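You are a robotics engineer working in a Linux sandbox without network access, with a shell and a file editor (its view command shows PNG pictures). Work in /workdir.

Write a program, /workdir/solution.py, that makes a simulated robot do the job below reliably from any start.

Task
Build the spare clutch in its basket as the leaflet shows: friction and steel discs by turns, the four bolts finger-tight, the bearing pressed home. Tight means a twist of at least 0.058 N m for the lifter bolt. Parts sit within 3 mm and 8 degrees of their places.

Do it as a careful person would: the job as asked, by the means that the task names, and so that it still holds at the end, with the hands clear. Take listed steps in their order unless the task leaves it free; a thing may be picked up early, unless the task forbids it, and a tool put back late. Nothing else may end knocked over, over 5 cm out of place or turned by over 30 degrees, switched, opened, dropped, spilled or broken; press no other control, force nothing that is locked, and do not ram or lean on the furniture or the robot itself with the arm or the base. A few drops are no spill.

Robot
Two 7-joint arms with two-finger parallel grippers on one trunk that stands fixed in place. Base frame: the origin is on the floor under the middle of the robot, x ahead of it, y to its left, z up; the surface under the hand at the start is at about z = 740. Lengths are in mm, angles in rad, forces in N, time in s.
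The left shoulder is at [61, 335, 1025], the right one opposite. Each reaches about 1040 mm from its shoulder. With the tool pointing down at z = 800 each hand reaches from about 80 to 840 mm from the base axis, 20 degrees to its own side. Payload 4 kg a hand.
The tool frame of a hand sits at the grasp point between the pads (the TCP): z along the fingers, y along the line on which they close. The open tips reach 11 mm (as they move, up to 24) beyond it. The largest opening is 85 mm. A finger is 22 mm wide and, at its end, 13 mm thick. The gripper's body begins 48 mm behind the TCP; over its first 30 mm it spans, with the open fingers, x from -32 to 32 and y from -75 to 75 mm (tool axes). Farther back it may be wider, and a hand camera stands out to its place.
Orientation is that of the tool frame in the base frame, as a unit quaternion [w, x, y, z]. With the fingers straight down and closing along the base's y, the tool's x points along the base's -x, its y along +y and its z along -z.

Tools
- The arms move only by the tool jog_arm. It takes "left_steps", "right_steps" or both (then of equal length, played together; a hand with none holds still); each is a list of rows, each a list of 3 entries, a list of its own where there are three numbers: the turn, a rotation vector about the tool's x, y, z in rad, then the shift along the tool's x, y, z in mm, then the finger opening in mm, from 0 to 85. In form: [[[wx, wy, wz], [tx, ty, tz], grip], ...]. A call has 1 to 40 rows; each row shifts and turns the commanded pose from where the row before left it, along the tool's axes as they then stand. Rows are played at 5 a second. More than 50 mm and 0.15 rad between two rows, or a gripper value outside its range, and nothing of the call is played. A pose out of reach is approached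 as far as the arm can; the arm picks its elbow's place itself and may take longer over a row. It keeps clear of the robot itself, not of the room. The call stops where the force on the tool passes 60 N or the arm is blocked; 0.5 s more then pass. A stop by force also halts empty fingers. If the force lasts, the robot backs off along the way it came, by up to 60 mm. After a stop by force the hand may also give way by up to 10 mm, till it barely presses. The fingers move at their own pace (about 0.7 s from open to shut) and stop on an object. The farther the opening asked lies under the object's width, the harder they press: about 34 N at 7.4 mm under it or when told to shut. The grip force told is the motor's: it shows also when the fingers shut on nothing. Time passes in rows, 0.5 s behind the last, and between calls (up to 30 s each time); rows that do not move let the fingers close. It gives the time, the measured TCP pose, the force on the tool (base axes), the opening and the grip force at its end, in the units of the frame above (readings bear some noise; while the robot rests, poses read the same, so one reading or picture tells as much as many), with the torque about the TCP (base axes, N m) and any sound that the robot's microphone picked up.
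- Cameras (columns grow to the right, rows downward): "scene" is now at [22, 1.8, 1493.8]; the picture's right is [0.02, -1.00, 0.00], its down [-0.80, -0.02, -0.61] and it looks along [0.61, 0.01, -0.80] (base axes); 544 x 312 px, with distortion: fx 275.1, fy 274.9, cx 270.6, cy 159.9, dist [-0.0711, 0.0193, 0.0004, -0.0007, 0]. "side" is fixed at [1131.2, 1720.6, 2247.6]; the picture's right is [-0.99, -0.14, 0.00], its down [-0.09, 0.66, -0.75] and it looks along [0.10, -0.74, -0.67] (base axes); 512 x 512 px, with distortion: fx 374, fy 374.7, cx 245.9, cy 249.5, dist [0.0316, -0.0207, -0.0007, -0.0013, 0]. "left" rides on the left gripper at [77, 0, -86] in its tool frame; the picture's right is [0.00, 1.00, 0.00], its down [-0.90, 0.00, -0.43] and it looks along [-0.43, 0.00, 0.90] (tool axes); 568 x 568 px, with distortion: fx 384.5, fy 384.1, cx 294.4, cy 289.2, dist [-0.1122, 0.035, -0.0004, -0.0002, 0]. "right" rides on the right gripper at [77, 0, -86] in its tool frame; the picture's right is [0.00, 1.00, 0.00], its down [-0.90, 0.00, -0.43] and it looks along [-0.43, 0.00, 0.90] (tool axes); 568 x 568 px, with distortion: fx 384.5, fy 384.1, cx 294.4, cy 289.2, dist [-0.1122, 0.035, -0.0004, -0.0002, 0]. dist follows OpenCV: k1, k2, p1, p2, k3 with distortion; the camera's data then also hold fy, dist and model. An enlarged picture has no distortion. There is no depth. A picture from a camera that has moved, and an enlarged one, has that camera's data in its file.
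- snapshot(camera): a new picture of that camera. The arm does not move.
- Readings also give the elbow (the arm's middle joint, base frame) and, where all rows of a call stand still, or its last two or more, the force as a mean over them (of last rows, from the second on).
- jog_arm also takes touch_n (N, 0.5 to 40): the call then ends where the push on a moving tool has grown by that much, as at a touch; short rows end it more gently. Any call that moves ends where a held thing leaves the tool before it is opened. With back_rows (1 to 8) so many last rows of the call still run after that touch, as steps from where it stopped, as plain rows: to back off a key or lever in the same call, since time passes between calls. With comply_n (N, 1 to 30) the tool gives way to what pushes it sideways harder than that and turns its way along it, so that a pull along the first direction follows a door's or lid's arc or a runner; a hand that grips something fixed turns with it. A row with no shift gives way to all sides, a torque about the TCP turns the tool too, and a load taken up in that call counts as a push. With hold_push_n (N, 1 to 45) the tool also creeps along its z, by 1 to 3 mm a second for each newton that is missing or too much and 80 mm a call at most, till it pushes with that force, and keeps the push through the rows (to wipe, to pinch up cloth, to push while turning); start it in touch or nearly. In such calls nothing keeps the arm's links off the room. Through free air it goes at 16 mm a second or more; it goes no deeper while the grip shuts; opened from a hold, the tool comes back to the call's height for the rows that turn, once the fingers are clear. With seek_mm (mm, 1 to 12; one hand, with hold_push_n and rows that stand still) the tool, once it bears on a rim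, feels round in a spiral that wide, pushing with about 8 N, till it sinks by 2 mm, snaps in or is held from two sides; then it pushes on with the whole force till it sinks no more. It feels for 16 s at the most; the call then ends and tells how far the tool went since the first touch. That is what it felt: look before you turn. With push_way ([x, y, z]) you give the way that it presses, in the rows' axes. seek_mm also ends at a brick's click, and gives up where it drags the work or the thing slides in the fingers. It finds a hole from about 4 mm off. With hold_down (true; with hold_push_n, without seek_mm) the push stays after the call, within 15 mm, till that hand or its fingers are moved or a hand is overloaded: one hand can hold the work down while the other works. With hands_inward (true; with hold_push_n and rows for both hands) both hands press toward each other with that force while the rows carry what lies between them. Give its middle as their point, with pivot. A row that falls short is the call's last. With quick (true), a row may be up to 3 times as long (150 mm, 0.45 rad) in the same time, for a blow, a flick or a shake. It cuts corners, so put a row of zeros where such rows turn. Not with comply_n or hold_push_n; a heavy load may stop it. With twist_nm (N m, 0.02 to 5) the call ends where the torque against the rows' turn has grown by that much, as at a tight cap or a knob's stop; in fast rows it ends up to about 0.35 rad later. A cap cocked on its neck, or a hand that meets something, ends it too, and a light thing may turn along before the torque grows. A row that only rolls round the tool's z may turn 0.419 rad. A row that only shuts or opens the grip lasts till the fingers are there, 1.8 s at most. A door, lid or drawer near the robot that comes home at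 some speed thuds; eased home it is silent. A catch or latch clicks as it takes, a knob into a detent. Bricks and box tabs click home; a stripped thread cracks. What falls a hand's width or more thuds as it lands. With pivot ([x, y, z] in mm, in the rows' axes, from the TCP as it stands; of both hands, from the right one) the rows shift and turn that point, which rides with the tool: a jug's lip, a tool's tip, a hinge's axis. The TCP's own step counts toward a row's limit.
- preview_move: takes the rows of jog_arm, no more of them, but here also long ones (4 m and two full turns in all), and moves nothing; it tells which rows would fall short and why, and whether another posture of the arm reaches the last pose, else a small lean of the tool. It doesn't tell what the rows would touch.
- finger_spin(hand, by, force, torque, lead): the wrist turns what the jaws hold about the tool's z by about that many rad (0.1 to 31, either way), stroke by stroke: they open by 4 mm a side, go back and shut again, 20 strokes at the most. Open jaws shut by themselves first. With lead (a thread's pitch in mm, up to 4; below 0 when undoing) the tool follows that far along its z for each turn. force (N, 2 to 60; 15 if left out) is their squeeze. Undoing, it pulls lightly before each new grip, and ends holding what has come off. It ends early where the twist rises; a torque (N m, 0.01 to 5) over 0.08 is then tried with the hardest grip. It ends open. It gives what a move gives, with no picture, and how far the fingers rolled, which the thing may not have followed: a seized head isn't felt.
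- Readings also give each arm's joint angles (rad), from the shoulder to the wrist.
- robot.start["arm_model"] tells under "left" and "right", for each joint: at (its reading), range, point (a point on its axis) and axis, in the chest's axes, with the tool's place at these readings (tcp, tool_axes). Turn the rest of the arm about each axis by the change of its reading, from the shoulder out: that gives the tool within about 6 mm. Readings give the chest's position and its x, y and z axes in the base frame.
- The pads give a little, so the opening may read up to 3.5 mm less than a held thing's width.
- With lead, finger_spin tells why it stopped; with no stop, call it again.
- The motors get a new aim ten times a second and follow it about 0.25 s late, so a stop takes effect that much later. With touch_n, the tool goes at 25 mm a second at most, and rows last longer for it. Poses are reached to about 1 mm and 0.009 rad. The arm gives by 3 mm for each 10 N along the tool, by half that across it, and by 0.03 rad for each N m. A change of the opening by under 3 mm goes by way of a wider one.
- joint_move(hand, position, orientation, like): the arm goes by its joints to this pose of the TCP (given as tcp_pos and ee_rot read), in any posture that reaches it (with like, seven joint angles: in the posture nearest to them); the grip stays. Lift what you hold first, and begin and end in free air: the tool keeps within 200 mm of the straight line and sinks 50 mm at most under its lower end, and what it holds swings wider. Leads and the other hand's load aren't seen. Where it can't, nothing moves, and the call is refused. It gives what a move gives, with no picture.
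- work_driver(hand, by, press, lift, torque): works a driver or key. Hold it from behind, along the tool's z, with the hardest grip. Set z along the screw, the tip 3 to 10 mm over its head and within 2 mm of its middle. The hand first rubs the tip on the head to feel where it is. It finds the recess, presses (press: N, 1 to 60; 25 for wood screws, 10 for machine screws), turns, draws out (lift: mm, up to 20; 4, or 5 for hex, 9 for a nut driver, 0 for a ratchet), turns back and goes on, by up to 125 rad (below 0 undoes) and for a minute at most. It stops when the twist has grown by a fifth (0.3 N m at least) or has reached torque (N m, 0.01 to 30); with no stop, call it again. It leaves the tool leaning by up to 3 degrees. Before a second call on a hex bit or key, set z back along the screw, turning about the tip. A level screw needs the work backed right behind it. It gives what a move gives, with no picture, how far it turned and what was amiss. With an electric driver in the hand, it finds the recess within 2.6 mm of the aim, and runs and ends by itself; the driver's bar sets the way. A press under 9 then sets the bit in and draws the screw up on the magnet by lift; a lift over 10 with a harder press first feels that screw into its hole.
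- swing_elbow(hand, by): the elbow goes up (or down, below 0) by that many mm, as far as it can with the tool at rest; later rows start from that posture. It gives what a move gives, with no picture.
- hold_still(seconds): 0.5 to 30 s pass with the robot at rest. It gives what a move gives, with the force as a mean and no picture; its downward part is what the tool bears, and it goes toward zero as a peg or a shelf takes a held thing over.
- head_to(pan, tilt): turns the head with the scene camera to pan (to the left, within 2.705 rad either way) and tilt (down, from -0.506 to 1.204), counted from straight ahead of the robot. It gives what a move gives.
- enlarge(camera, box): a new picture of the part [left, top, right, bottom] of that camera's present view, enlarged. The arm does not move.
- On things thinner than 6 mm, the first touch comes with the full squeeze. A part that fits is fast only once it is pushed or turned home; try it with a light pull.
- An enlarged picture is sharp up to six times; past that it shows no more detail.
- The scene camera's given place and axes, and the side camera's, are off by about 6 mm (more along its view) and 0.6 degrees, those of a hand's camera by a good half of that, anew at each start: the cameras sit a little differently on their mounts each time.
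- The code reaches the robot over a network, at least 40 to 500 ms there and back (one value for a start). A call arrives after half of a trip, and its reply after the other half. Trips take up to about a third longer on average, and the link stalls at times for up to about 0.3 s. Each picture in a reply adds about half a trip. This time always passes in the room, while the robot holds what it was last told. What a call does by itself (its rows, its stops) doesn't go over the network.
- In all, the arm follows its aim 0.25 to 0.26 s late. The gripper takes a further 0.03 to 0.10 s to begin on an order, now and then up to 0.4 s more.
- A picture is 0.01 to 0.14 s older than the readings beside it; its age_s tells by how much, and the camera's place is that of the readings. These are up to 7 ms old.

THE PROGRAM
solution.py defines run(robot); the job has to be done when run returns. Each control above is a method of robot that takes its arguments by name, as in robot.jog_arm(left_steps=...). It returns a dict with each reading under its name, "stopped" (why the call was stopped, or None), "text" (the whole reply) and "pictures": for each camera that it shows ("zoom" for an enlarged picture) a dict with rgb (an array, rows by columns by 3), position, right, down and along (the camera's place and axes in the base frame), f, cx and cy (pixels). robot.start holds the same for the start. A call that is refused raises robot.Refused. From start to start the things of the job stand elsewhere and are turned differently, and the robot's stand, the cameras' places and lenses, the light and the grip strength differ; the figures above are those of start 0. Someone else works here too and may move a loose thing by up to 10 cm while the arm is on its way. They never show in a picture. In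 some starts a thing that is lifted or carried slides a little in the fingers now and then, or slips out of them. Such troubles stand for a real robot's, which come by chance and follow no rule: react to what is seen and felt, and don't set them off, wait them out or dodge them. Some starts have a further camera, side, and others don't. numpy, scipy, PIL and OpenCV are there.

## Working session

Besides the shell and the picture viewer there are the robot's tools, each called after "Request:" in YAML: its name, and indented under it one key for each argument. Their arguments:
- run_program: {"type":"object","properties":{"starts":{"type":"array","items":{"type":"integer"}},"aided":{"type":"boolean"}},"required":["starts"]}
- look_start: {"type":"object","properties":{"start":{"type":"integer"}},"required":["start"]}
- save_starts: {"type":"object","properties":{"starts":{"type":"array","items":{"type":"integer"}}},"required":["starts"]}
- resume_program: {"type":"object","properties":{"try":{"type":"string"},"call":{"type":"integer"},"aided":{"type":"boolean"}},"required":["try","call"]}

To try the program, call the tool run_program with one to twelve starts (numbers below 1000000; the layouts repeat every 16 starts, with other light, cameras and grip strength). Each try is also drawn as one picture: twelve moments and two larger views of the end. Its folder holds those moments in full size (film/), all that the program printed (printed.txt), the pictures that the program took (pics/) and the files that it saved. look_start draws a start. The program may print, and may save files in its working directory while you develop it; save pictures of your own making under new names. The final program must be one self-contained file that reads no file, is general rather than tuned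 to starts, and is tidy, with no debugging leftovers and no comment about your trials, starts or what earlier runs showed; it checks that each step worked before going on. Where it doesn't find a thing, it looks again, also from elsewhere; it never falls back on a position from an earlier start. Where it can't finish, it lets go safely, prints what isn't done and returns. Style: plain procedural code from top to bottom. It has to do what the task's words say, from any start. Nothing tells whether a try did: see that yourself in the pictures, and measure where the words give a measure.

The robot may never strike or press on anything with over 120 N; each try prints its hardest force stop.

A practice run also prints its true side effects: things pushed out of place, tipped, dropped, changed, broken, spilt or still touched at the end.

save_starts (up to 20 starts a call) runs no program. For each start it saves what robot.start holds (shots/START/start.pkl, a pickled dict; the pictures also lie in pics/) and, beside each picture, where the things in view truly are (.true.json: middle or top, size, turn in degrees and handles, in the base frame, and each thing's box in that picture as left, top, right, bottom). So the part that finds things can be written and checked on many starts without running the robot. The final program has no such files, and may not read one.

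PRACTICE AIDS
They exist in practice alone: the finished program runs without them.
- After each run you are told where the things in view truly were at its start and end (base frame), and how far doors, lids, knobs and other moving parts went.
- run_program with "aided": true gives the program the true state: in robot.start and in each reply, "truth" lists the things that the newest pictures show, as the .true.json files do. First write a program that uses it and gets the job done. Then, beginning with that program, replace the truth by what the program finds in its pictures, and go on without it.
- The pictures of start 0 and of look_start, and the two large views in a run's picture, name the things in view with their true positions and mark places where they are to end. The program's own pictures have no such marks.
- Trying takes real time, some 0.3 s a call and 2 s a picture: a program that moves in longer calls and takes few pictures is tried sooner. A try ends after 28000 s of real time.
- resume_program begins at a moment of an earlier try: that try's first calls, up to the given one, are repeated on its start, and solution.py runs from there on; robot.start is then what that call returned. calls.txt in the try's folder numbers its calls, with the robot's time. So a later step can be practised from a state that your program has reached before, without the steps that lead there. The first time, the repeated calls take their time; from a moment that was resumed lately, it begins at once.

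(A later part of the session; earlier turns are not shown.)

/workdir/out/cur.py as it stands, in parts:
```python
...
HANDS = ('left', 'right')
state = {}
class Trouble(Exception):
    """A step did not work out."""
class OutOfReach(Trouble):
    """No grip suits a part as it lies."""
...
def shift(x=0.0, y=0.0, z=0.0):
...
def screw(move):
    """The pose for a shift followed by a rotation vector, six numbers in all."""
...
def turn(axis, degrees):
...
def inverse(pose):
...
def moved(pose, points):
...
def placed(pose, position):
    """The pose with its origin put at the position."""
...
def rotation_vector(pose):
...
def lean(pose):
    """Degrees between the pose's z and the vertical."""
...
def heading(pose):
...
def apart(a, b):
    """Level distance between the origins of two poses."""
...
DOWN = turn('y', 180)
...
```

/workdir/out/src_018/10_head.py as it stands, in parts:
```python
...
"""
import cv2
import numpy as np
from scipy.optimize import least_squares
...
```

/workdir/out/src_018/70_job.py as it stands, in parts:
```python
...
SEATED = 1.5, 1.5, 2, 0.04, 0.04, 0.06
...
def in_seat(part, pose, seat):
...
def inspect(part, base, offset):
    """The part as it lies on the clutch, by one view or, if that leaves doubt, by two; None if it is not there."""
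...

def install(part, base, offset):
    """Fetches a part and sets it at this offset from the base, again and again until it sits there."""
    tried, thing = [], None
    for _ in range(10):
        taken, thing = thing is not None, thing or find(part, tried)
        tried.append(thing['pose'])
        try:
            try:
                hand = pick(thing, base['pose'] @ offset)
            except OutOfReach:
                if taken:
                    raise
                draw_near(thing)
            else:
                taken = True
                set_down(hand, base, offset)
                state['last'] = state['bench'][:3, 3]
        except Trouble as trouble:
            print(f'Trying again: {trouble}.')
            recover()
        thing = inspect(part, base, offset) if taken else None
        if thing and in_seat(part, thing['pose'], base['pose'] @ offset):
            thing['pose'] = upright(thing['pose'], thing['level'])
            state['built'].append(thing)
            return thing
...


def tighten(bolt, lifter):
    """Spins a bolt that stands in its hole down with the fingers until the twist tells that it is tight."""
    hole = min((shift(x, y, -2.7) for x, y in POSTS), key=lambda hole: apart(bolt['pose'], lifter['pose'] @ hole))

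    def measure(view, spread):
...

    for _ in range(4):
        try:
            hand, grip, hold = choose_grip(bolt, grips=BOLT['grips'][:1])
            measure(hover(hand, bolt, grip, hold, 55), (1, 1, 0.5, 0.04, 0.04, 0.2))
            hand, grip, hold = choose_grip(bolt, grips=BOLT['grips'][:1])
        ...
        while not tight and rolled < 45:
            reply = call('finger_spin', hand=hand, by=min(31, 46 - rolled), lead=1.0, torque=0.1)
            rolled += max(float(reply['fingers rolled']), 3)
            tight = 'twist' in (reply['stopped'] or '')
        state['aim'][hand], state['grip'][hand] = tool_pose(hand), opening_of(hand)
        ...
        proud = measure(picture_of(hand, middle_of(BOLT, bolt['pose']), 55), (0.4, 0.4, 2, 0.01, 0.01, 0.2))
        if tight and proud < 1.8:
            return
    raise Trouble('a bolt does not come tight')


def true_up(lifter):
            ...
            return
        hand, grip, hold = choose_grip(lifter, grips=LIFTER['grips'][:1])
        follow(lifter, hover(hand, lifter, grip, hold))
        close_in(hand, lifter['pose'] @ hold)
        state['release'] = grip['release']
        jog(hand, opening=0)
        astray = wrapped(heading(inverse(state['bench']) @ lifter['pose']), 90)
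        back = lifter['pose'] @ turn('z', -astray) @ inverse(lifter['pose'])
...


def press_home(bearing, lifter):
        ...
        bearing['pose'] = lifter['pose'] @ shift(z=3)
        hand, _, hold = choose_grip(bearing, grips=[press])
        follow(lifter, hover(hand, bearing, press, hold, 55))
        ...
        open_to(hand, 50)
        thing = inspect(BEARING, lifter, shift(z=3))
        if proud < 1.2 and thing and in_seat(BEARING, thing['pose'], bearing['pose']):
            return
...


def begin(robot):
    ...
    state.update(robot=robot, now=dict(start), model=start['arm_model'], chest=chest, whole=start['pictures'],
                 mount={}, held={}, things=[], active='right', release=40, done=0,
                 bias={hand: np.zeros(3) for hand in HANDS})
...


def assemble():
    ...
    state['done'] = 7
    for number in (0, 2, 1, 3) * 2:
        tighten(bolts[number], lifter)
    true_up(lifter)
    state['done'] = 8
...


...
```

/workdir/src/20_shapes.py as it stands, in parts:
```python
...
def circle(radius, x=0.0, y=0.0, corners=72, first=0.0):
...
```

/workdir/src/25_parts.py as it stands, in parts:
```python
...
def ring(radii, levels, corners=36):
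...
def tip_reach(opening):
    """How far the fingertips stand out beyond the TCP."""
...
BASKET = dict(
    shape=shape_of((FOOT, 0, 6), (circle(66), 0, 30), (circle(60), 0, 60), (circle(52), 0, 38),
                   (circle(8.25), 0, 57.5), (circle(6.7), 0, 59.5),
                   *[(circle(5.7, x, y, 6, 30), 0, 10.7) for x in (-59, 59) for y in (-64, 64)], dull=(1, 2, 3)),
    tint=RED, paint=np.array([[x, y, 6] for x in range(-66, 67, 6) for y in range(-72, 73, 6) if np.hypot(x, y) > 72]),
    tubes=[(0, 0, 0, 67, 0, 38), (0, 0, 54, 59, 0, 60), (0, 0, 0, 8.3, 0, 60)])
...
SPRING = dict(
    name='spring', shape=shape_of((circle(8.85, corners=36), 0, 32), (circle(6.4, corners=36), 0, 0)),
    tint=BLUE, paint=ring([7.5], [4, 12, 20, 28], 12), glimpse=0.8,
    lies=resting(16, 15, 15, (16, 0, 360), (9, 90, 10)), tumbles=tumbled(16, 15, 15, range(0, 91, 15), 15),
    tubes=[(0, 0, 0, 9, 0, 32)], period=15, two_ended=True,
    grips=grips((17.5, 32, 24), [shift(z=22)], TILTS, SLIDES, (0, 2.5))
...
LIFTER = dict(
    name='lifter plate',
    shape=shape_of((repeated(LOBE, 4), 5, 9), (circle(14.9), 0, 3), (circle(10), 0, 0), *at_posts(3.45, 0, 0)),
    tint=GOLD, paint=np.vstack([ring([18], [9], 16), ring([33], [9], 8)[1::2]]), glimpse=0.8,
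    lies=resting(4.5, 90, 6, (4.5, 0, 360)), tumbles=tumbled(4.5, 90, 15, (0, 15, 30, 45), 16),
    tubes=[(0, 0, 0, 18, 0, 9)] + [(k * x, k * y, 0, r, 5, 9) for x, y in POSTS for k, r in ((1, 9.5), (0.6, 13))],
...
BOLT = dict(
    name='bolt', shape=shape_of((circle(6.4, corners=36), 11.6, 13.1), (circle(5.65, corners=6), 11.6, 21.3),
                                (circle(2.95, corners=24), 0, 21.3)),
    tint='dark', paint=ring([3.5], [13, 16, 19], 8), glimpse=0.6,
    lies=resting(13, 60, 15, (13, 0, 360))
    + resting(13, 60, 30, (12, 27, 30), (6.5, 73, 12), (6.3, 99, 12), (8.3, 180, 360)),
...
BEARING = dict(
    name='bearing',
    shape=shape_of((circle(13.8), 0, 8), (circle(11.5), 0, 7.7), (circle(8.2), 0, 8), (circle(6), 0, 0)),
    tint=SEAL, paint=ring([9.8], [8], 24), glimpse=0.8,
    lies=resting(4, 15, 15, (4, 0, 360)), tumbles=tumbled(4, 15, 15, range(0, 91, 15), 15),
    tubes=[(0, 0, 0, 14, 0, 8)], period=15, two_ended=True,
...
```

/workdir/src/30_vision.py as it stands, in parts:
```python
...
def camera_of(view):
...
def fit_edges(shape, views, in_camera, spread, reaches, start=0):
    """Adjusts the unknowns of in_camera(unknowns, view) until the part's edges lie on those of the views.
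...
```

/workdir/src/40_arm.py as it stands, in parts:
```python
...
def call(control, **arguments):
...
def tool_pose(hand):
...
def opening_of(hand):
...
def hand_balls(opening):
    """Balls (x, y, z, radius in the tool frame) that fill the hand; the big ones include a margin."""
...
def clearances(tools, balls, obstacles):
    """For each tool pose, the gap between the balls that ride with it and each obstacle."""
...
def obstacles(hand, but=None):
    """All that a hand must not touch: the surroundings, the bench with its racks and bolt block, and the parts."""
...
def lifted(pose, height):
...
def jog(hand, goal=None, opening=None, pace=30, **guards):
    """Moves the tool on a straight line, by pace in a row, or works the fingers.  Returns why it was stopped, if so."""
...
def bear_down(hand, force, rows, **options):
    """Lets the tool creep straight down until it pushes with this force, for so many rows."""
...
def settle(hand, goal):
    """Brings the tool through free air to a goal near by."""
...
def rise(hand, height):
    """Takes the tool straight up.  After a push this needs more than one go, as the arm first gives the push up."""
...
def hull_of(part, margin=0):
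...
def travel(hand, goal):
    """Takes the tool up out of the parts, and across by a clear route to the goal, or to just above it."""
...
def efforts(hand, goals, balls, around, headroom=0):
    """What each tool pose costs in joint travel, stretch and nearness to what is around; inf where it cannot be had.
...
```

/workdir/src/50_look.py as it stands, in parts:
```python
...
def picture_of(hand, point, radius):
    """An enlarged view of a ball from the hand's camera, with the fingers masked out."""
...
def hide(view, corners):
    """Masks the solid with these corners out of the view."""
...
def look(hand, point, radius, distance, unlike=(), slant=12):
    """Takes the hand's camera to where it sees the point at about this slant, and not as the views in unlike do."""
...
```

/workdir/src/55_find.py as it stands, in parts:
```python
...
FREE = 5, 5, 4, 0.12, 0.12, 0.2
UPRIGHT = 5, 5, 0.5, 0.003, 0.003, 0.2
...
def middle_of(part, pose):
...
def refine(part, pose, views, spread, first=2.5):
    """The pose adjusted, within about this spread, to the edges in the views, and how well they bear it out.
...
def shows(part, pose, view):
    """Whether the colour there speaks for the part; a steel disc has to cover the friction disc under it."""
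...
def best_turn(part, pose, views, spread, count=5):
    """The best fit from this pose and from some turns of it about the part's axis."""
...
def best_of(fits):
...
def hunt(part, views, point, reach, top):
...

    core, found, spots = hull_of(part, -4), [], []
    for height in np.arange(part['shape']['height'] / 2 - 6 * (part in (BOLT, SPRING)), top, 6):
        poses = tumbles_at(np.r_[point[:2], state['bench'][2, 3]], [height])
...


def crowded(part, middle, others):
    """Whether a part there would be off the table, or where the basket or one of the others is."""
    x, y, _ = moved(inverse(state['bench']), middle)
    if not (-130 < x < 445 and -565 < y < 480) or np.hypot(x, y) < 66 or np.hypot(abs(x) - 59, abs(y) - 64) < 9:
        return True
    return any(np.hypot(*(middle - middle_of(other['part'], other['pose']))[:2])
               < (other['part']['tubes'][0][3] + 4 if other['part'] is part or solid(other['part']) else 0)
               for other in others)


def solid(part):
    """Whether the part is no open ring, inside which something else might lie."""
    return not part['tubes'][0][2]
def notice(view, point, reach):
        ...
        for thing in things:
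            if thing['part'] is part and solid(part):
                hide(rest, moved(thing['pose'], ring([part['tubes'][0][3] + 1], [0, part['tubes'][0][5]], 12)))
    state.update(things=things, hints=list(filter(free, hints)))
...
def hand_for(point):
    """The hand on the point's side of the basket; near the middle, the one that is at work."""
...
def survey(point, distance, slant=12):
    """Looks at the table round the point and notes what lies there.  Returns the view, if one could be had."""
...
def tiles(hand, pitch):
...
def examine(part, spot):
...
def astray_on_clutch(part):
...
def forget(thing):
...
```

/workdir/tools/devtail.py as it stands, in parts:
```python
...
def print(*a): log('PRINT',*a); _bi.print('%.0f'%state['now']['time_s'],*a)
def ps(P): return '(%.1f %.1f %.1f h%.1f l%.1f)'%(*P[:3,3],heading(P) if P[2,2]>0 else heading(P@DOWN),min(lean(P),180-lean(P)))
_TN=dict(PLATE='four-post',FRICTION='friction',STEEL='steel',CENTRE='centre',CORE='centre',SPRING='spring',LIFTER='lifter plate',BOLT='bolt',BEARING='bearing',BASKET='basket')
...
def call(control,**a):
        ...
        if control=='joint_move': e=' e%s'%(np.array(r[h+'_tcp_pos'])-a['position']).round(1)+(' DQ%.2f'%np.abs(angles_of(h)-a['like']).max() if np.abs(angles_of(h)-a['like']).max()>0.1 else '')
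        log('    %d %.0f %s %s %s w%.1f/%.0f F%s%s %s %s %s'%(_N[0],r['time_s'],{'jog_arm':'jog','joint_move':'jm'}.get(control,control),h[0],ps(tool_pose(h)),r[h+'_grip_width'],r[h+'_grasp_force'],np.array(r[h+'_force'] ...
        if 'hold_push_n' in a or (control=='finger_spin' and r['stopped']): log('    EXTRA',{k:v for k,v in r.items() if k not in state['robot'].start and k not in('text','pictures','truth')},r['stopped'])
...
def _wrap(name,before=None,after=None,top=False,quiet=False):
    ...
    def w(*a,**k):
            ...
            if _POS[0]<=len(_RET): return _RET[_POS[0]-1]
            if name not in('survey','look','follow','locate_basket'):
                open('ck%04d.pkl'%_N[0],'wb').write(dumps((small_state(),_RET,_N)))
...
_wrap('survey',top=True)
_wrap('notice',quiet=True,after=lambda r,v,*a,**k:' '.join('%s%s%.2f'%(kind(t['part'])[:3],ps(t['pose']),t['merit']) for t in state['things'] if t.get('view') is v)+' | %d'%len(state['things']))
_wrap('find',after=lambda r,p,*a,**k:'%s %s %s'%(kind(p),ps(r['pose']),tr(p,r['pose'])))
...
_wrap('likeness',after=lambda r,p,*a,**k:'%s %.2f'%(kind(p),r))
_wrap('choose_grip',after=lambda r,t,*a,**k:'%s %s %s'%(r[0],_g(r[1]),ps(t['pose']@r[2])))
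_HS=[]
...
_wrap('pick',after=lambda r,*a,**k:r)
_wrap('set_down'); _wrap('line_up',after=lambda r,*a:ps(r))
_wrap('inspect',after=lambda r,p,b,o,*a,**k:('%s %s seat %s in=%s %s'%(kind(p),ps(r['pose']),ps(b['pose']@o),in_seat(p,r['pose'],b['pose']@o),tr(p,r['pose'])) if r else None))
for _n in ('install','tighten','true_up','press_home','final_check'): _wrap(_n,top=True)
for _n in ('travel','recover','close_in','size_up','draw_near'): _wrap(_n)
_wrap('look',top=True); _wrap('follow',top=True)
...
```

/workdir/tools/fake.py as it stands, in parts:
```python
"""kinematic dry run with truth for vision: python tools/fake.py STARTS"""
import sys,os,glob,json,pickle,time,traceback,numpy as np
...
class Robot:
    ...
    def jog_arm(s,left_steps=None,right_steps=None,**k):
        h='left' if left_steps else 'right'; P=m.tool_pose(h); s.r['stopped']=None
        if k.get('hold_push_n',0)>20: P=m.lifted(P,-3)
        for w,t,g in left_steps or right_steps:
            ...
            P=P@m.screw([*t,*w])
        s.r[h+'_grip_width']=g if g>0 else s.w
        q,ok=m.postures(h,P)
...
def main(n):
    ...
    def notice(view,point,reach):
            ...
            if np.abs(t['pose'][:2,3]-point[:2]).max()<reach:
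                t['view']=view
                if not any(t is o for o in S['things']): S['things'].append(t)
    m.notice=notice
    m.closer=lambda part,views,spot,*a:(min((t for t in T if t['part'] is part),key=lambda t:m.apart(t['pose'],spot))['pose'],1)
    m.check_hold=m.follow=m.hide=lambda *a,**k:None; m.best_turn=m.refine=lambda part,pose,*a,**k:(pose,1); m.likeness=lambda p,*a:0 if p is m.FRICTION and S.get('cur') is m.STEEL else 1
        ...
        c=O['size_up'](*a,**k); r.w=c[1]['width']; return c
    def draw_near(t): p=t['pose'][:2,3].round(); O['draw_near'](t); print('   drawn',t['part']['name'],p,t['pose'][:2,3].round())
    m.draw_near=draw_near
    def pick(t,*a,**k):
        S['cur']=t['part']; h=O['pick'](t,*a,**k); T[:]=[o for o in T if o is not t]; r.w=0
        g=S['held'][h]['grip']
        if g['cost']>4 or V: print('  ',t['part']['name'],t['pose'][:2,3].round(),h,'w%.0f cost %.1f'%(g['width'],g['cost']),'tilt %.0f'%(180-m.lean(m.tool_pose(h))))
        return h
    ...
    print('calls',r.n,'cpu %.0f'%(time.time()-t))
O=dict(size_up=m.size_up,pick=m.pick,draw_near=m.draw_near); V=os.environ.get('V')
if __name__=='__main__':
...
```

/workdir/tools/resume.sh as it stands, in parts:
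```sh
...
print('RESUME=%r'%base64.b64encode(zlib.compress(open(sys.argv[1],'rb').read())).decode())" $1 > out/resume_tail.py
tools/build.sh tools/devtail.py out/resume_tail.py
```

```bash
cd /workdir; cat > tools/ed.py <<'E'
def sub(f,*pairs):
    s=open(f).read()
    for a,b in pairs:
        assert s.count(a)==1,(f,s.count(a),a)
        s=s.replace(a,b)
    open(f,'w').write(s)
def fn(f,name,new):
    """replace top-level function"""
    import re
    s=open(f).read()
    m=re.search(r'^def %s\(.*?(?=^\S|\Z)'%name,s,re.S|re.M); assert m,name
    body=m.group(0); tail=body[len(body.rstrip('\n')):]
    s=s[:m.start()]+(new.strip('\n')+tail if new.strip() else '')+s[m.end():]
    open(f,'w').write(s)
E
python - <<'E'
import sys; sys.path.insert(0,'tools'); from ed import *
F='src/55_find.py'
fn(F,'crowded','''
def crowded(part, middle, others):
    """Whether a part there would be off the table, or where the basket or one of the others is."""
    x, y, _ = moved(inverse(state['bench']), middle)
    if not (-130 < x < 445 and -565 < y < 480) or np.hypot(x, y) < 66 or np.hypot(abs(x) - 59, abs(y) - 64) < 9:
        return True
    for other in others:
        away, (inner, outer) = np.hypot(*(middle - middle_of(other['part'], other['pose']))[:2]), span(other['part'])
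        if inner - part['shape']['radius'] < away < outer + 4:
            return True
    return False
''')
fn(F,'solid','''
def span(part):
    """The inner and outer radius of the part's body."""
    return part['tubes'][0][2:4]
''')
sub(F,("""is part and solid(part):
                hide(rest, moved(thing['pose'], ring([part['tubes'][0][3] + 1], [0, part['tubes'][0][5]], 12)))""","""is part and not span(part)[0]:
                hide(rest, moved(thing['pose'], ring([span(part)[1] + 1], [0, part['tubes'][0][5]], 12)))"""),
("is part and solid(part):\n                hide(views","is part and not span(part)[0]:\n                hide(views"))
fn(F,'find','''
def search(part, tried, distance, slant, pitch):
    """Looks where such a part was seen last, then round that place, then all over the table from this distance."""
    def likeliest(things, patience):
        ranked = [(sum(apart(thing['pose'], pose) < 10 for pose in tried),
                   apart(thing['pose'], state['bench']) - 500 * thing['merit'], number)
                  for number, thing in enumerate(things) if thing['part'] is part]
        return things[min(ranked)[2]] if ranked and min(ranked)[0] < patience else None

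    points = [point for hand in HANDS for point in tiles(hand, pitch)]
    while points:
        known = likeliest(state['things'], 5)
        lead = known or likeliest(state['hints'], 2)
        if lead:
            forget(lead)
            tried.append(lead['pose'])
            state['last'] = middle_of(part, lead['pose'])
            thing = examine(part, state['last'])
            if thing:
                return thing
            if known:
                survey(state['last'], 380, 20)
        else:
            costs = [np.linalg.norm(point - state['last']) + 900 * (hand_for(point) != state['active']) for point in points]
            survey(points.pop(np.argmin(costs)), distance, slant)
            points += [] if points or not likeliest(state['things'] + state['hints'], 2) else [state['last']]
    return None


def find(part, tried):
    """A loose part of this kind, seen just now.  The places that are looked into go on the list of those tried."""
    for distance, slant, pitch in (380, 12, 230), (290, 28, 170), (230, 20, 130):
        thing = search(part, tried, distance, slant, pitch) or astray_on_clutch(part)
        if thing:
            return thing
    raise Trouble(f'no {part["name"]} is to be seen')
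''')
sub(F,("""    while points:
        known = likeliest(state['things'], 5)""","""    while True:
        known = likeliest(state['things'], 5)"""),
("""        else:
            costs = [np.linalg.norm(point - state['last']) + 900 * (hand_for(point) != state['active']) for point in points]
            survey(points.pop(np.argmin(costs)), distance, slant)
            points += [] if points or not likeliest(state['things'] + state['hints'], 2) else [state['last']]
    return None
""","""        elif points:
            points.sort(key=lambda point: (hand_for(point) != state['active'], np.linalg.norm(point - state['last'])))
            survey(points.pop(0), distance, slant)
        else:
            return None
"""))
E
cat > src/60_grasp.py <<'E'


# ---------------------------------------------------------------- taking and setting

ASIDES = np.vstack([[0, 0], [0, 0], circle(0.9, corners=4), circle(1.7, corners=4, first=45)])


def turns_of(part):
    """The turns about its axis with which the part fits its seat."""
    return np.array([turn('z', yaw) for yaw in range(0, 360, 15 if part is BOLT else part['period'])])


def alike_poses(part, pose):
    """All the poses in which the part would look as it does in this one."""
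    ends = [pose, pose @ shift(z=part['shape']['height']) @ DOWN][:1 + ('two_ended' in part)]
    return np.array([end @ turn('z', yaw) for end in ends for yaw in range(0, 360, part['period'])])


def seating_efforts(hand, part, grip, tools, around):
    """What the tool poses that seat the part cost, where letting go from lower down is worth more."""
    high, low = (efforts(hand, lifted(tools, height), hand_balls(grip['release']), around, 55)
                 for height in (part['drop'], max(part['drop'] - 14, 0)))
    return np.minimum(high + 10, low)


def choose_grip(thing, grips, seat=None):
    """The hand, the one of the grips and the tool's pose on the part that suit the thing as it lies, and its seat."""
    part, least, choice = thing['part'], np.inf, None
    first, poses = hand_for(thing['pose'][:3, 3]), alike_poses(part, thing['pose'])
    for hand in sorted(HANDS, key=lambda hand: hand != first):
        around = obstacles(hand, but=thing)
        for grip in sorted(grips, key=lambda grip: grip['cost']):
            cost = grip['cost'] + 30 * (hand != first)
            if cost > least:
                break
            tools = poses @ grip['tool']
            taking = efforts(hand, tools, np.vstack([hand_balls(grip['opening']), hand_balls(grip['width'])]), around, 55)
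            taking += [min(0.3 * apart(tool, tool_pose(hand)), 5) + 80 * max(abs(tool[2, 1]) - 0.2, 0) for tool in tools]
            if seat is not None and cost + taking.min() < least:
                cost += seating_efforts(hand, part, grip, seat @ turns_of(part) @ grip['tool'], around).min()
            if cost + taking.min() < least:
                least, choice = cost + taking.min(), (hand, grip, inverse(thing['pose']) @ tools[taking.argmin()])
    if not choice:
        raise OutOfReach(f'no hand can get at the {part["name"]}')
    return choice


def open_to(hand, opening):
    if state['grip'][hand] != opening:
        jog(hand, opening=opening)


def shut_on(hand, grip):
    """Shuts the fingers by stages, so that they meet the part slowly."""
    stages = [grip['width'] + 5, grip['width'] + 1.5, grip['width'] - 2.5, 0]
    call('jog_arm', **{hand + '_steps': [[[0, 0, 0], [0, 0, 0], float(opening)] for opening in stages]})
    state['grip'][hand], state['release'] = 0, grip['opening']


def hover(hand, thing, grip, hold, frame=0):
    """Brings the open hand over the thing and takes a picture of it, at least frame in radius."""
    travel(hand, lifted(thing['pose'] @ hold, 45))
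    open_to(hand, grip['opening'])
    return picture_of(hand, middle_of(thing['part'], thing['pose']), max(thing['part']['shape']['radius'] + 14, frame))


def size_up(thing, grips, seat):
    """Hovers over the thing and measures it until the hand stands ready for the grip that suits it best."""
    part = thing['part']
    hand, grip, hold = choose_grip(thing, grips, seat)
    for _ in range(3):
        views, planned = thing['views'] + [hover(hand, thing, grip, hold)], thing['pose'] @ hold
        pose, support = best_turn(part, thing['pose'], views, UPRIGHT if lean(thing['pose']) < 1 else FREE, 3)
        if support < 0.36:
            raise Trouble(f'the {part["name"]} is not where it was')
        thing['pose'], hovering = pose, hand
        hand, grip, hold = choose_grip(thing, grips, seat)
        change = inverse(planned) @ pose @ hold
        if hand == hovering and np.linalg.norm(change[:3, 3]) < 25 and np.linalg.norm(rotation_vector(change)) < 0.7:
            open_to(hand, grip['opening'])
            return hand, grip, hold
    raise Trouble(f'the {part["name"]} looks different each time')


def close_in(hand, goal):
    """Lowers the fingers straight down to the goal, feeling their way; near the table, till they touch it."""
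    balls = hand_balls(opening_of(hand))
    grounded = (moved(goal, balls[:, :3])[:, 2] - balls[:, 3]).min() < state['bench'][2, 3] + 1.6
    settle(hand, placed(goal, np.r_[goal[:2, 3], max(state['aim'][hand][2, 3], goal[2, 3] + 15)]))
    if jog(hand, lifted(goal, 5), pace=4.5, touch_n=6):
        raise Trouble('the fingers have met something')
    if grounded:
        jog(hand, lifted(goal, -3), pace=1, touch_n=3)
    elif jog(hand, goal, pace=1.5, touch_n=4):
        rise(hand, 0.4)
    elif apart(tool_pose(hand), goal) > 0.7:
        settle(hand, goal)


def pick(thing, grips, seat=None):
    """Takes hold of the thing by one of the grips, so that it can be set in the seat.  Returns the hand."""
    hand, grip, hold = size_up(thing, grips, seat)
    close_in(hand, thing['pose'] @ hold)
    shut_on(hand, grip)
    width = opening_of(hand)
    if width < 2 or seat is not None and abs(width - grip['width']) > 3:
        raise Trouble(f'the fingers hold {width:.0f} mm instead of {grip["width"]:.0f} mm')
    x, _, z = (inverse(tool_pose(hand)) @ thing['pose'] @ hold)[:3, 3]
    forget(thing)
    state['held'][hand] = {'part': thing['part'], 'grip': grip, 'in hand': shift(x, 0, z) @ inverse(grip['tool'])}
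    return hand


def holding(hand):
    return hand in state['held'] and opening_of(hand) > 2


def put_aside(hand):
    """Lays the held part on a free place of the table, near the robot and as nearly upright as can be."""
    held, around = state['held'][hand], obstacles(hand)
    part, handy = held['part'], shift(450, 120 if hand == 'left' else -200)
    room = ring(range(0, int(part['shape']['radius']) + 30, 8), [8], 16)
    spots = np.array([state['bench'] @ shift(x, y) for x in range(-70, 200, 30) for y in range(-450, 451, 30)])
    spots = spots[clearances(spots, np.c_[room, np.full(len(room), 6)], around).min(1) > 0]
    poses = [spot @ turn('z', yaw) @ lie for spot in sorted(spots, key=lambda spot: apart(spot, handy))[:20:4]
             for yaw in range(0, 360, 45) for lie in part['lies'][::2]]
    if not poses:
        raise Trouble(f'there is no room for the {part["name"]}')
    tools = lifted(np.array(poses), 10) @ inverse(held['in hand'])
    costs = efforts(hand, tools, hand_balls(state['release']), around, 55)
    costs += [0.3 * (lean(pose) + 180 - lean(tool)) + pose[2, 3] for pose, tool in zip(poses, tools)]
    if not np.isfinite(costs.min()):
        raise Trouble(f'the {part["name"]} cannot be laid down as it is held')
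    travel(hand, tools[costs.argmin()])
    lay_down(hand)


def lay_down(hand):
    """Lowers the hand until it or what it holds touches something, and lets go."""
    height = state['aim'][hand][2, 3] - state['bench'][2, 3]
    jog(hand, lifted(state['aim'][hand], -height), pace=3, touch_n=4)
    let_go(hand, state['release'])


def check_hold(hand, view):
    """Finds how the held part sits between the fingers by now."""
    held = state['held'][hand]
    part, pads = held['part'], shift(z=tip_reach(opening_of(hand)) - 3)

    def fitted(spread, start=0, doubt=0.0, spin=0):
        def in_hand(move):
            return pads @ screw(move) @ inverse(pads) @ held['in hand'] @ turn('z', spin)

        def in_camera(move, view):
            return inverse(camera_of(view)) @ view['tool'] @ in_hand(move)

        move, support = fit_edges(part['shape'], [view], in_camera, np.array(spread), np.geomspace(2.5, 0.35, 7), start)
        return in_hand(move), support[0] - doubt

    fits = [fitted((0.8, 0.7, 1.5, 0.02, 0.03, 0.03), spin=spin) for spin in ((0, 20, 40) if part is BOLT else (0,))]
    if best_of(fits)[1] < 0.58:
        fits += [fitted((3, 0.7, 5, 0.07, 0.2, 0.1), np.array([x, 0, z, 0, tilt, 0]), 0.08)
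                 for x in (-4, 0, 4) for z in (-3, 1, 5) for tilt in (-0.2, 0, 0.2)]
    in_hand, support = best_of(fits)
    if support < 0.33 or opening_of(hand) < held['grip']['width'] - 4:
        raise Trouble(f'the {part["name"]} has slipped')
    held['in hand'] = in_hand


def upright(pose, level):
    return shift(*pose[:2, 3], level) @ turn('z', heading(pose))


def follow(base, view):
    """Measures again where the base lies and how it is turned; all that is on the shaft goes with it."""
    if base['part'] is not BASKET:
        pose, support = refine(base['part'], base['pose'], [view], (0.7, 0.7, 0.3, 0.002, 0.002, 0.06), 2)
        if support > 0.3:
            move_clutch(upright(pose, base['pose'][2, 3]) @ inverse(base['pose']))


def move_clutch(change):
    for thing in state['built'][1:]:
        thing['pose'] = change @ thing['pose']


def line_up(hand, base, offset):
    """Brings the held part over its seat and measures both.  Returns the tool's pose that would seat it."""
    held = state['held'][hand]
    part, radius = held['part'], held['part']['shape']['radius']
    goal = base['pose'] @ offset @ inverse(held['in hand'])
    for _ in range(3):
        travel(hand, goal)
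        middle = middle_of(part, tool_pose(hand) @ held['in hand'])
        view = picture_of(hand, middle - [0, 0, 8 * (radius < 20)], max(radius + 18, 52))
        check_hold(hand, view)
        if radius < 40:
            hide(view, moved(view['tool'] @ held['in hand'], hull_of(part, 1)))
            follow(base, view)
        planned, goal = goal, base['pose'] @ offset @ inverse(held['in hand'])
        if np.abs(goal - planned)[:3, 3].max() < 5 and np.linalg.norm(rotation_vector(inverse(planned) @ goal)) < 0.1:
            return goal
    raise Trouble(f'the {part["name"]} does not keep still in the fingers')


def set_down(hand, base, offset):
    """Lowers the held part into its seat, which lies at this offset from the base, and lets go of it there."""
    held, around = state['held'][hand], obstacles(hand)
    part, grip = held['part'], held['grip']
    offsets, balls = offset @ turns_of(part), hand_balls(grip['release'])
    offset = offsets[seating_efforts(hand, part, grip, base['pose'] @ offsets @ inverse(held['in hand']), around).argmin()]
    entry = part['entry'] - (inverse(state['bench']) @ base['pose'] @ offset)[2, 3]
    for attempt, aside in enumerate(ASIDES):
        goal = shift(*aside) @ line_up(hand, base, offset)
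        heights = np.arange(0, part['drop'] + 0.1, 0.25)
        free = clearances(np.array([lifted(goal, height) for height in heights]), balls, around).min(1) > 0.7
        early = max(heights[free.argmax()] if free.any() else part['drop'], min(entry - 6, part['drop'] - 14))
        settle(hand, lifted(goal, max(entry, early) + 5))
        touched = jog(hand, lifted(goal, early if early else -2.5), pace=1.5, touch_n=5)
        if not holding(hand):
            raise Trouble(f'the {part["name"]} has slipped')
        if touched and tool_pose(hand)[2, 3] - goal[2, 3] > part['drop'] + 2 and attempt % 2 == 0:
            bear_down(hand, 8, 3, seek_mm=3)
        proud = tool_pose(hand)[2, 3] - goal[2, 3]
        if proud < part['drop'] + 2:
            if touched and early:
                rise(hand, max(early - proud, 0.8))
            let_go(hand, grip['release'])
            return
    raise Trouble(f'the {part["name"]} does not go into its seat')


def let_go(hand, opening):
    state['held'].pop(hand, None)
    jog(hand, opening=opening)


def recover():
    """After trouble: lays down what the hand at work still holds, and leaves its fingers open."""
    hand = state['active']
    if hand in state['held']:
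        call('hold_still', seconds=1)
    try:
        if holding(hand):
            put_aside(hand)
    except Trouble as trouble:
        print(f'Letting go here: {trouble}.')
        if holding(hand):
            lay_down(hand)
    if state['grip'][hand] == 0:
        let_go(hand, state['release'])
E
python - <<'E'
import sys; sys.path.insert(0,'tools'); from ed import *
F='src/70_job.py'
fn(F,'shows','')
fn(F,'inspect','''
def seated(part, base, offset):
    """The part, if one of two close views shows it in its seat."""
    views, radius = [], part['shape']['radius']
    for slant in (25, 18):
        point = middle_of(part, base['pose'] @ offset)
        views.append(look(state['active'], point, max(radius + 20, 56), 175 + radius / 2, views, slant))
        follow(base, views[-1])
        seat = base['pose'] @ offset
        pose, support = best_turn(part, seat, views[-1:], SEATED, 5 if part is BOLT else 1)
        if support > 0.42 and shows(part, pose, views[-1]) and in_seat(part, pose, seat):
            return dict(part=part, pose=pose, views=views[-1:])
    return None
''')
fn(F,'install','''
def install(part, base, offset):
    """Fetches a part and sets it at this offset from the base, again and again until it sits there."""
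    tried, thing = [], None
    for _ in range(14):
        thing, seat = thing or find(part, tried), base['pose'] @ offset
        if in_seat(part, thing['pose'], seat):
            state['built'].append(dict(part=part, pose=upright(thing['pose'], seat[2, 3])))
            return state['built'][-1]
        try:
            try:
                set_down(pick(thing, part['grips'], seat), base, offset)
            except OutOfReach:
                put_aside(pick(thing, part['makeshifts']))
        except Trouble as trouble:
            print(f'Trying again: {trouble}.')
            recover()
        state['last'], thing = np.r_[tool_pose(state['active'])[:2, 3], state['bench'][2, 3] + 10], None
        if apart(shift(*state['last']), state['bench']) < 140:
            thing = seated(part, base, offset) or astray_on_clutch(part)
        if not thing:
            survey(state['last'], 380)
    raise Trouble(f'the {part["name"]} could not be put in')
''')
sub(F,
("""            hand, grip, hold = choose_grip(bolt, grips=BOLT['grips'][:1])
            measure(""","""            hand, grip, hold = choose_grip(bolt, BOLT['grips'][:1])
            measure("""),
("""            hand, grip, hold = choose_grip(bolt, grips=BOLT['grips'][:1])
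            travel(""","""            hand, grip, hold = choose_grip(bolt, BOLT['grips'][:1])
            travel("""),
("""hole until the twist""","""hole until the twist""") if 0 else ('''    """Spins a bolt that stands in its hole down with the fingers until the twist tells that it is tight."""''',
'''    """Spins a bolt down in its hole with the fingers until the twist tells that it is tight.  Returns the turn."""'''),
("lead=1.0, torque=0.1)\n            rolled += max(float(reply['fingers rolled']), 3)\n            tight = 'twist' in (reply['stopped'] or '')",
 "lead=1.0, torque=0.15)\n            tight = 'twist' in (reply['stopped'] or '')\n            rolled += max(float(reply['fingers rolled']), 3 * (not tight))"),
("        if tight and proud < 1.8:\n            return\n","        if tight and proud < 1.8:\n            return rolled\n"),
("choose_grip(lifter, grips=LIFTER['grips'][:1])","choose_grip(lifter, LIFTER['grips'][:1])"),
("        state['release'] = grip['release']\n        jog(hand, opening=0)\n","        shut_on(hand, grip)\n"),
("choose_grip(bearing, grips=[press])","choose_grip(bearing, [press])"),
("""        thing = inspect(BEARING, lifter, shift(z=3))
        if proud < 1.2 and thing and in_seat(BEARING, thing['pose'], bearing['pose']):""","""        if proud < 1.2 and seated(BEARING, lifter, shift(z=3)):"""),
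("things=[], active","things=[], hints=[], active"),
("""    for number in (0, 2, 1, 3) * 2:
        tighten(bolts[number], lifter)
""","""    for _ in range(4):
        if max(tighten(bolts[number], lifter) for number in (0, 2, 1, 3)) < 0.6:
            break
"""))
E
grep -h "finger_spin\|EXTRA" runs/018_start1/log.txt runs/018_start5/log.txt | cut -c1-330 | head -44
```

```text
    363 868 finger_spin r (604.1 89.1 851.3 h54.4 l0.6) w15.7/0 F[0 0 0]   rolled 16.755/6 M[-0.01, 0.04, 0.0]
    364 937 finger_spin r (604.3 89.8 850.5 h54.3 l0.6) w15.7/0 F[0 0 0]   rolled 15.708/6 M[-0.01, -0.01, 0.03]
    365 964 finger_spin r (604.1 89.5 849.7 h139.6 l0.7) w15.7/0 F[0 0 0] STOP the twist at the wrist rose to the torque asked for  rolled 2.234/3 M[-0.07, -0.02, -0.03]
    EXTRA {'left_mean force': [-0.13, 0.23, 0.04], 'right_mean force': [0.17, -0.16, -0.12], 'fingers rolled': 2.234, 'strokes': 3} the twist at the wrist rose to the torque asked for
    377 1046 finger_spin r (565.0 52.2 852.5 h48.2 l0.6) w15.7/0 F[-1  0 -1]   rolled 16.93/6 M[0.01, 0.0, -0.01]
    378 1116 finger_spin r (565.5 51.4 850.2 h37.6 l0.6) w15.7/0 F[0 0 0]   rolled 15.882/6 M[-0.01, 0.02, 0.0]
    379 1164 finger_spin r (565.1 51.5 848.9 h-143.5 l0.7) w15.7/0 F[0 0 0] STOP the twist at the wrist rose to the torque asked for  rolled 3.142/5 M[0.03, 0.02, 0.0]
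    EXTRA {'left_mean force': [-0.01, -0.05, 0.06], 'right_mean force': [-0.06, 0.07, 0.18], 'fingers rolled': 3.142, 'strokes': 5} the twist at the wrist rose to the torque asked for
    390 1237 finger_spin r (566.5 90.5 852.5 h46.1 l0.6) w15.3/0 F[0 0 0]   rolled 15.882/6 M[-0.01, 0.0, 0.0]
    391 1307 finger_spin r (565.5 90.9 850.4 h46.1 l0.9) w15.3/0 F[ 0 -1  0]   rolled 15.708/6 M[-0.01, -0.04, -0.03]
    392 1344 finger_spin r (565.5 90.3 849.1 h168.7 l0.9) w15.3/0 F[0 0 0] STOP the twist at the wrist rose to the torque asked for  rolled 4.712/4 M[-0.02, 0.01, 0.01]
    EXTRA {'left_mean force': [0.27, 0.07, 0.01], 'right_mean force': [-0.22, -0.05, 0.05], 'fingers rolled': 4.712, 'strokes': 4} the twist at the wrist rose to the torque asked for
    404 1416 finger_spin r (602.1 50.9 850.8 h43.4 l0.3) w15.5/0 F[1 0 1]   rolled 15.01/6 M[0.02, -0.02, 0.0]
    405 1502 finger_spin r (603.2 50.4 848.7 h93.2 l0.2) w15.9/0 F[0 0 0] STOP the twist at the wrist rose to the torque asked for  rolled 14.713/8 M[-0.03, 0.02, 0.01]
    EXTRA {'left_mean force': [0.05, -0.21, -0.18], 'right_mean force': [0.07, -0.02, 0.26], 'fingers rolled': 14.713, 'strokes': 8} the twist at the wrist rose to the torque asked for
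    416 1536 finger_spin r (604.1 89.6 849.7 h-81.9 l0.4) w16.0/0 F[-1 -1  0] STOP the twist at the wrist rose to the torque asked for  rolled 0.541/2 M[-0.01, 0.02, -0.01]
    EXTRA {'left_mean force': [0.03, 0.19, -0.06], 'right_mean force': [-0.08, -0.15, -0.08], 'fingers rolled': 0.541, 'strokes': 2} the twist at the wrist rose to the torque asked for
    427 1559 finger_spin r (564.7 51.9 848.8 h-107.5 l0.2) w15.6/0 F[ 1  0 -1] STOP the twist at the wrist rose to the torque asked for  rolled 0.192/2 M[0.01, -0.04, 0.01]
    EXTRA {'left_mean force': [0.0, -0.05, -0.05], 'right_mean force': [-0.3, -0.16, 0.09], 'fingers rolled': 0.192, 'strokes': 2} the twist at the wrist rose to the torque asked for
    438 1583 finger_spin r (565.5 90.1 850.5 h-77.5 l0.1) w15.4/0 F[ 0 -1  0] STOP the twist at the wrist rose to the torque asked for  rolled 0.035/2 M[-0.02, -0.01, 0.0]
    EXTRA {'left_mean force': [-0.11, 0.2, 0.24], 'right_mean force': [-0.22, 0.23, 0.18], 'fingers rolled': 0.035, 'strokes': 2} the twist at the wrist rose to the torque asked for
    449 1605 finger_spin r (603.2 52.1 849.6 h-88.2 l0.3) w15.6/0 F[0 0 1] STOP the twist at the wrist rose to the torque asked for  rolled 0.035/2 M[-0.03, 0.0, -0.01]
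    EXTRA {'left_mean force': [0.13, 0.02, 0.08], 'right_mean force': [0.07, 0.02, -0.19], 'fingers rolled': 0.035, 'strokes': 2} the twist at the wrist rose to the torque asked for
    EXTRA {'left_mean force': [-0.08, 0.02, 0.12], 'right_mean force': [-6.02, -5.73, 23.04], "right joints allow a turn about the tool's z of": [5.934, -0.698], 'heard': 'snap'} None
    355 976 finger_spin r (553.4 90.3 852.7 h46.3 l0.6) w16.0/0 F[1 0 0]   rolled 17.977/6 M[-0.02, -0.02, 0.01]
    356 1055 finger_spin r (553.8 90.3 850.0 h59.6 l0.6) w16.0/0 F[0 1 0]   rolled 15.464/7 M[0.02, -0.01, 0.02]
    357 1082 finger_spin r (554.0 90.1 850.4 h165.9 l0.5) w18.3/0 F[0 0 0] STOP the twist at the wrist rose to the torque asked for  rolled 2.182/3 M[-0.03, -0.02, -0.01]
    EXTRA {'left_mean force': [-0.07, 0.18, 0.25], 'right_mean force': [-0.22, 0.06, 0.15], 'fingers rolled': 2.182, 'strokes': 3} the twist at the wrist rose to the torque asked for
    369 1160 finger_spin r (514.7 51.5 852.9 h39.9 l0.6) w15.9/0 F[ 0  0 -1]   rolled 15.01/6 M[-0.02, 0.0, -0.05]
    370 1229 finger_spin r (515.1 51.8 850.2 h39.3 l0.7) w15.9/0 F[0 0 1]   rolled 15.708/6 M[0.0, 0.0, -0.02]
    371 1267 finger_spin r (516.2 50.7 850.6 h149.3 l0.9) w15.9/0 F[0 1 0] STOP it turns too hard, or the strokes slip, at about 0.08 N m  rolled 4.154/4 M[0.01, 0.03, -0.03]
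    EXTRA {'left_mean force': [0.09, 0.33, 0.05], 'right_mean force': [0.29, 0.1, 0.21], 'fingers rolled': 4.154, 'strokes': 4} it turns too hard, or the strokes slip, at about 0.08 N m
    372 1280 finger_spin r (515.9 50.9 850.5 h120.3 l0.8) w17.6/0 F[1 0 1] STOP the twist at the wrist rose to the torque asked for  rolled 0.297/2 M[0.02, -0.01, -0.02]
    EXTRA {'left_mean force': [-0.01, 0.11, 0.15], 'right_mean force': [-0.05, -0.08, -0.2], 'fingers rolled': 0.297, 'strokes': 2} the twist at the wrist rose to the torque asked for
    383 1367 finger_spin r (515.8 89.4 851.7 h44.3 l0.8) w16.0/0 F[1 0 0]   rolled 17.104/6 M[0.01, -0.04, 0.03]
    384 1440 finger_spin r (515.4 89.4 850.4 h-163.1 l0.6) w16.0/0 F[-1  0  1] STOP the twist at the wrist rose to the torque asked for  rolled 12.793/7 M[0.01, -0.03, 0.02]
    EXTRA {'left_mean force': [0.01, -0.02, -0.09], 'right_mean force': [-0.08, 0.12, -0.32], 'fingers rolled': 12.793, 'strokes': 7} the twist at the wrist rose to the torque asked for
    395 1514 finger_spin r (554.0 52.0 853.1 h45.2 l0.3) w16.1/0 F[0 0 0]   rolled 14.835/6 M[0.02, -0.01, -0.02]
    396 1585 finger_spin r (554.0 51.8 850.4 h44.4 l0.7) w16.1/0 F[1 0 0]   rolled 15.708/6 M[0.02, -0.04, -0.01]
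    397 1624 finger_spin r (553.7 51.7 849.9 h138.7 l1.1) w16.1/0 F[0 0 0] STOP the twist at the wrist rose to the torque asked for  rolled 5.166/4 M[-0.02, -0.02, 0.03]
    EXTRA {'left_mean force': [-0.26, -0.08, -0.21], 'right_mean force': [-0.11, -0.02, -0.15], 'fingers rolled': 5.166, 'strokes': 4} the twist at the wrist rose to the torque asked for
    409 1652 finger_spin r (553.8 89.6 851.6 h166.9 l0.1) w16.1/0 F[ 0 -1  0] STOP the twist at the wrist rose to the torque asked for  rolled 0.0/2 M[-0.01, -0.01, 0.0]
    EXTRA {'left_mean force': [0.07, 0.01, 0.07], 'right_mean force': [-0.17, -0.12, -0.04], 'fingers rolled': 0.0, 'strokes': 2} the twist at the wrist rose to the torque asked for
    420 1682 finger_spin r (515.0 51.8 850.4 h-144.4 l0.3) w16.0/0 F[0 0 0] STOP the twist at the wrist rose to the torque asked for  rolled 0.471/2 M[0.01, -0.01, 0.04]
```

```bash
cd /workdir; python - <<'E'
import sys; sys.path.insert(0,'tools'); from ed import *
sub('src/70_job.py',("""lead=1.0, torque=0.15)
            tight = 'twist' in (reply['stopped'] or '')
""","""lead=1.0, torque=0.12)
            slipping = re.search(r'slip, at about ([0-9.]+)', reply['stopped'] or '')
            tight = float(slipping[1]) > 0.07 if slipping else 'twist' in (reply['stopped'] or '')
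"""))
sub('src/10_head.py',('import cv2\n','import re\n\nimport cv2\n'))
sub('tools/devtail.py',
("if t.get('view') is v)+' | %d'%len(state['things']))","if t['views'][0] is v)+' | %d'%len(state['things'])+' hints '+' '.join('%s(%.0f %.0f)%.2f'%(kind(t['part'])[:3],*t['pose'][:2,3],t['merit']) for t in state['hints'] if t['views'][0] is v))"),
("_wrap('inspect',","_wrap('hunt',quiet=True,after=lambda r,p,*a,**k:'%s %s %.2f %s'%(kind(p),ps(r[0]),r[1],tr(p,r[0])) if r[0] is not None else None)\n_wrap('put_aside',before=lambda h:h)\n_wrap('seated',"),
("'size_up','draw_near')","'size_up')"),
("def ps(P): return '(%.1f %.1f %.1f h%.1f l%.1f)'%(*P[:3,3],heading(P) if P[2,2]>0 else heading(P@DOWN),min(lean(P),180-lean(P)))",
 "def ps(P): return '(%.1f %.1f %.1f h%.1f l%.1f)'%(*P[:3,3],heading(P) if P[2,2]>0 else heading(P@DOWN),lean(P))\ndef pt(P): return '(%.1f %.1f %.1f h%.0f l%.1f)'%(*P[:3,3],heading(P@DOWN),180-lean(P))"),
("h[0],ps(tool_pose(h))","h[0],pt(tool_pose(h))"),
("_g(r[1]),ps(t['pose']@r[2])","_g(r[1]),pt(t['pose']@r[2])"),
("_wrap('line_up',after=lambda r,*a:ps(r))","_wrap('line_up',after=lambda r,*a:pt(r))"),
("if name not in('survey','look','follow','locate_basket'):","if name not in('survey','look','follow','locate_basket'):"))
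sub('tools/fake.py',
("t['view']=view","t['views']=[view]"),
("m.closer=lambda part,views,spot,*a:(min((t for t in T if t['part'] is part),key=lambda t:m.apart(t['pose'],spot))['pose'],1)","m.closer=lambda part,views,poses,*a:(min((t for t in T if t['part'] is part),key=lambda t:m.apart(t['pose'],poses[0]))['pose'],1)\n    m.astray_on_clutch=lambda *a:None"),
("""    def draw_near(t): p=t['pose'][:2,3].round(); O['draw_near'](t); print('   drawn',t['part']['name'],p,t['pose'][:2,3].round())
    m.draw_near=draw_near
""","""    def put_aside(h):
        H=S['held'][h]; O['put_aside'](h); P=r.down@H['in hand']; P=m.lifted(P,740-m.moved(P,m.hull_of(H['part']))[:,2].min())
        T.append(dict(part=H['part'],pose=P,merit=1)); print('   put aside',H['part']['name'],P[:2,3].round(),'lean %.0f'%m.lean(P))
    m.put_aside=put_aside
    def lay_down(h): r.down=m.tool_pose(h); m.let_go(h,S['release'])
    m.lay_down=lay_down
    F=os.environ.get('F')
    if F:
        rng=np.random.default_rng(n)
        for t in T:
            if t['part'] in (m.BOLT,m.SPRING) :
                L=[l for l in t['part']['lies'] if m.lean(l)>20]; ks=sorted({round(m.lean(l)) for l in L}); k=rng.choice(ks); L=[l for l in L if round(m.lean(l))==k]
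                p=t['pose'][:2,3]
                if abs(p[1]-BASK[n][1]+385)<35: p=p+[0,60]
                t['pose']=m.shift(*p,740)@m.turn('z',rng.uniform(0,360))@L[rng.integers(len(L))]
"""),
("T[:]=[o for o in T if o is not t]; r.w=0","T.remove(min((o for o in T if o['part'] is t['part']),key=lambda o:m.apart(o['pose'],t['pose']))) if 0 else T.pop(int(np.argmin([m.apart(o['pose'],t['pose'])+999*(o['part'] is not t['part']) for o in T])))"),
("'tilt %.0f'%(180-m.lean(m.tool_pose(h))))","'part lean %.0f tilt %.0f tau %.0f'%(m.lean(t['pose']),180-m.lean(m.tool_pose(h)),180-m.lean(g['tool'])))"),
("draw_near=m.draw_near)","put_aside=m.put_aside)"),
("if t['part'] in (m.BOLT,m.SPRING) :","if t['part'] is m.BOLT or t['part'] is m.SPRING:"))
sub('src/55_find.py',("6 * (part in (BOLT, SPRING))","6 * (part['shape']['radius'] < 10)"))
sub('tools/fake.py',("        if k.get('hold_push_n',0)>20:","        if k.get('hold_push_n',0)>20:"),("s.r[h+'_grip_width']=g if g>0 else s.w","s.r[h+'_grip_width']=g if g>0 else s.w if S['grip'][h] or h in S['held'] else 0"))
E
export OMP_NUM_THREADS=1; (F=1 timeout 560 python tools/fake.py 13 8 > out/a0.txt 2>&1 & F=1 timeout 560 python tools/fake.py 10 6 > out/a1.txt 2>&1; wait); cat out/a0.txt out/a1.txt | cut -c1-150
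```

```text
===== 13 17 things
   friction disc [685. 100.] right w15 cost 7.2 part lean 0 tilt 24 tau 24
Stopped: no steel disc is to be seen. Not done: discs stacked, clutch centre set, springs set, lifter plate set, bolts set, bolts tight, bearing press
calls 139 cpu 56
===== 8 17 things
Stopped: no steel disc is to be seen. Not done: discs stacked, clutch centre set, springs set, lifter plate set, bolts set, bolts tight, bearing press
calls 138 cpu 60
===== 10 17 things
Stopped: no steel disc is to be seen. Not done: discs stacked, clutch centre set, springs set, lifter plate set, bolts set, bolts tight, bearing press
calls 138 cpu 51
===== 6 17 things
   friction disc [735.   0.] right w15 cost 6.0 part lean 0 tilt 24 tau 24
Stopped: no steel disc is to be seen. Not done: discs stacked, clutch centre set, springs set, lifter plate set, bolts set, bolts tight, bearing press
calls 138 cpu 51
```

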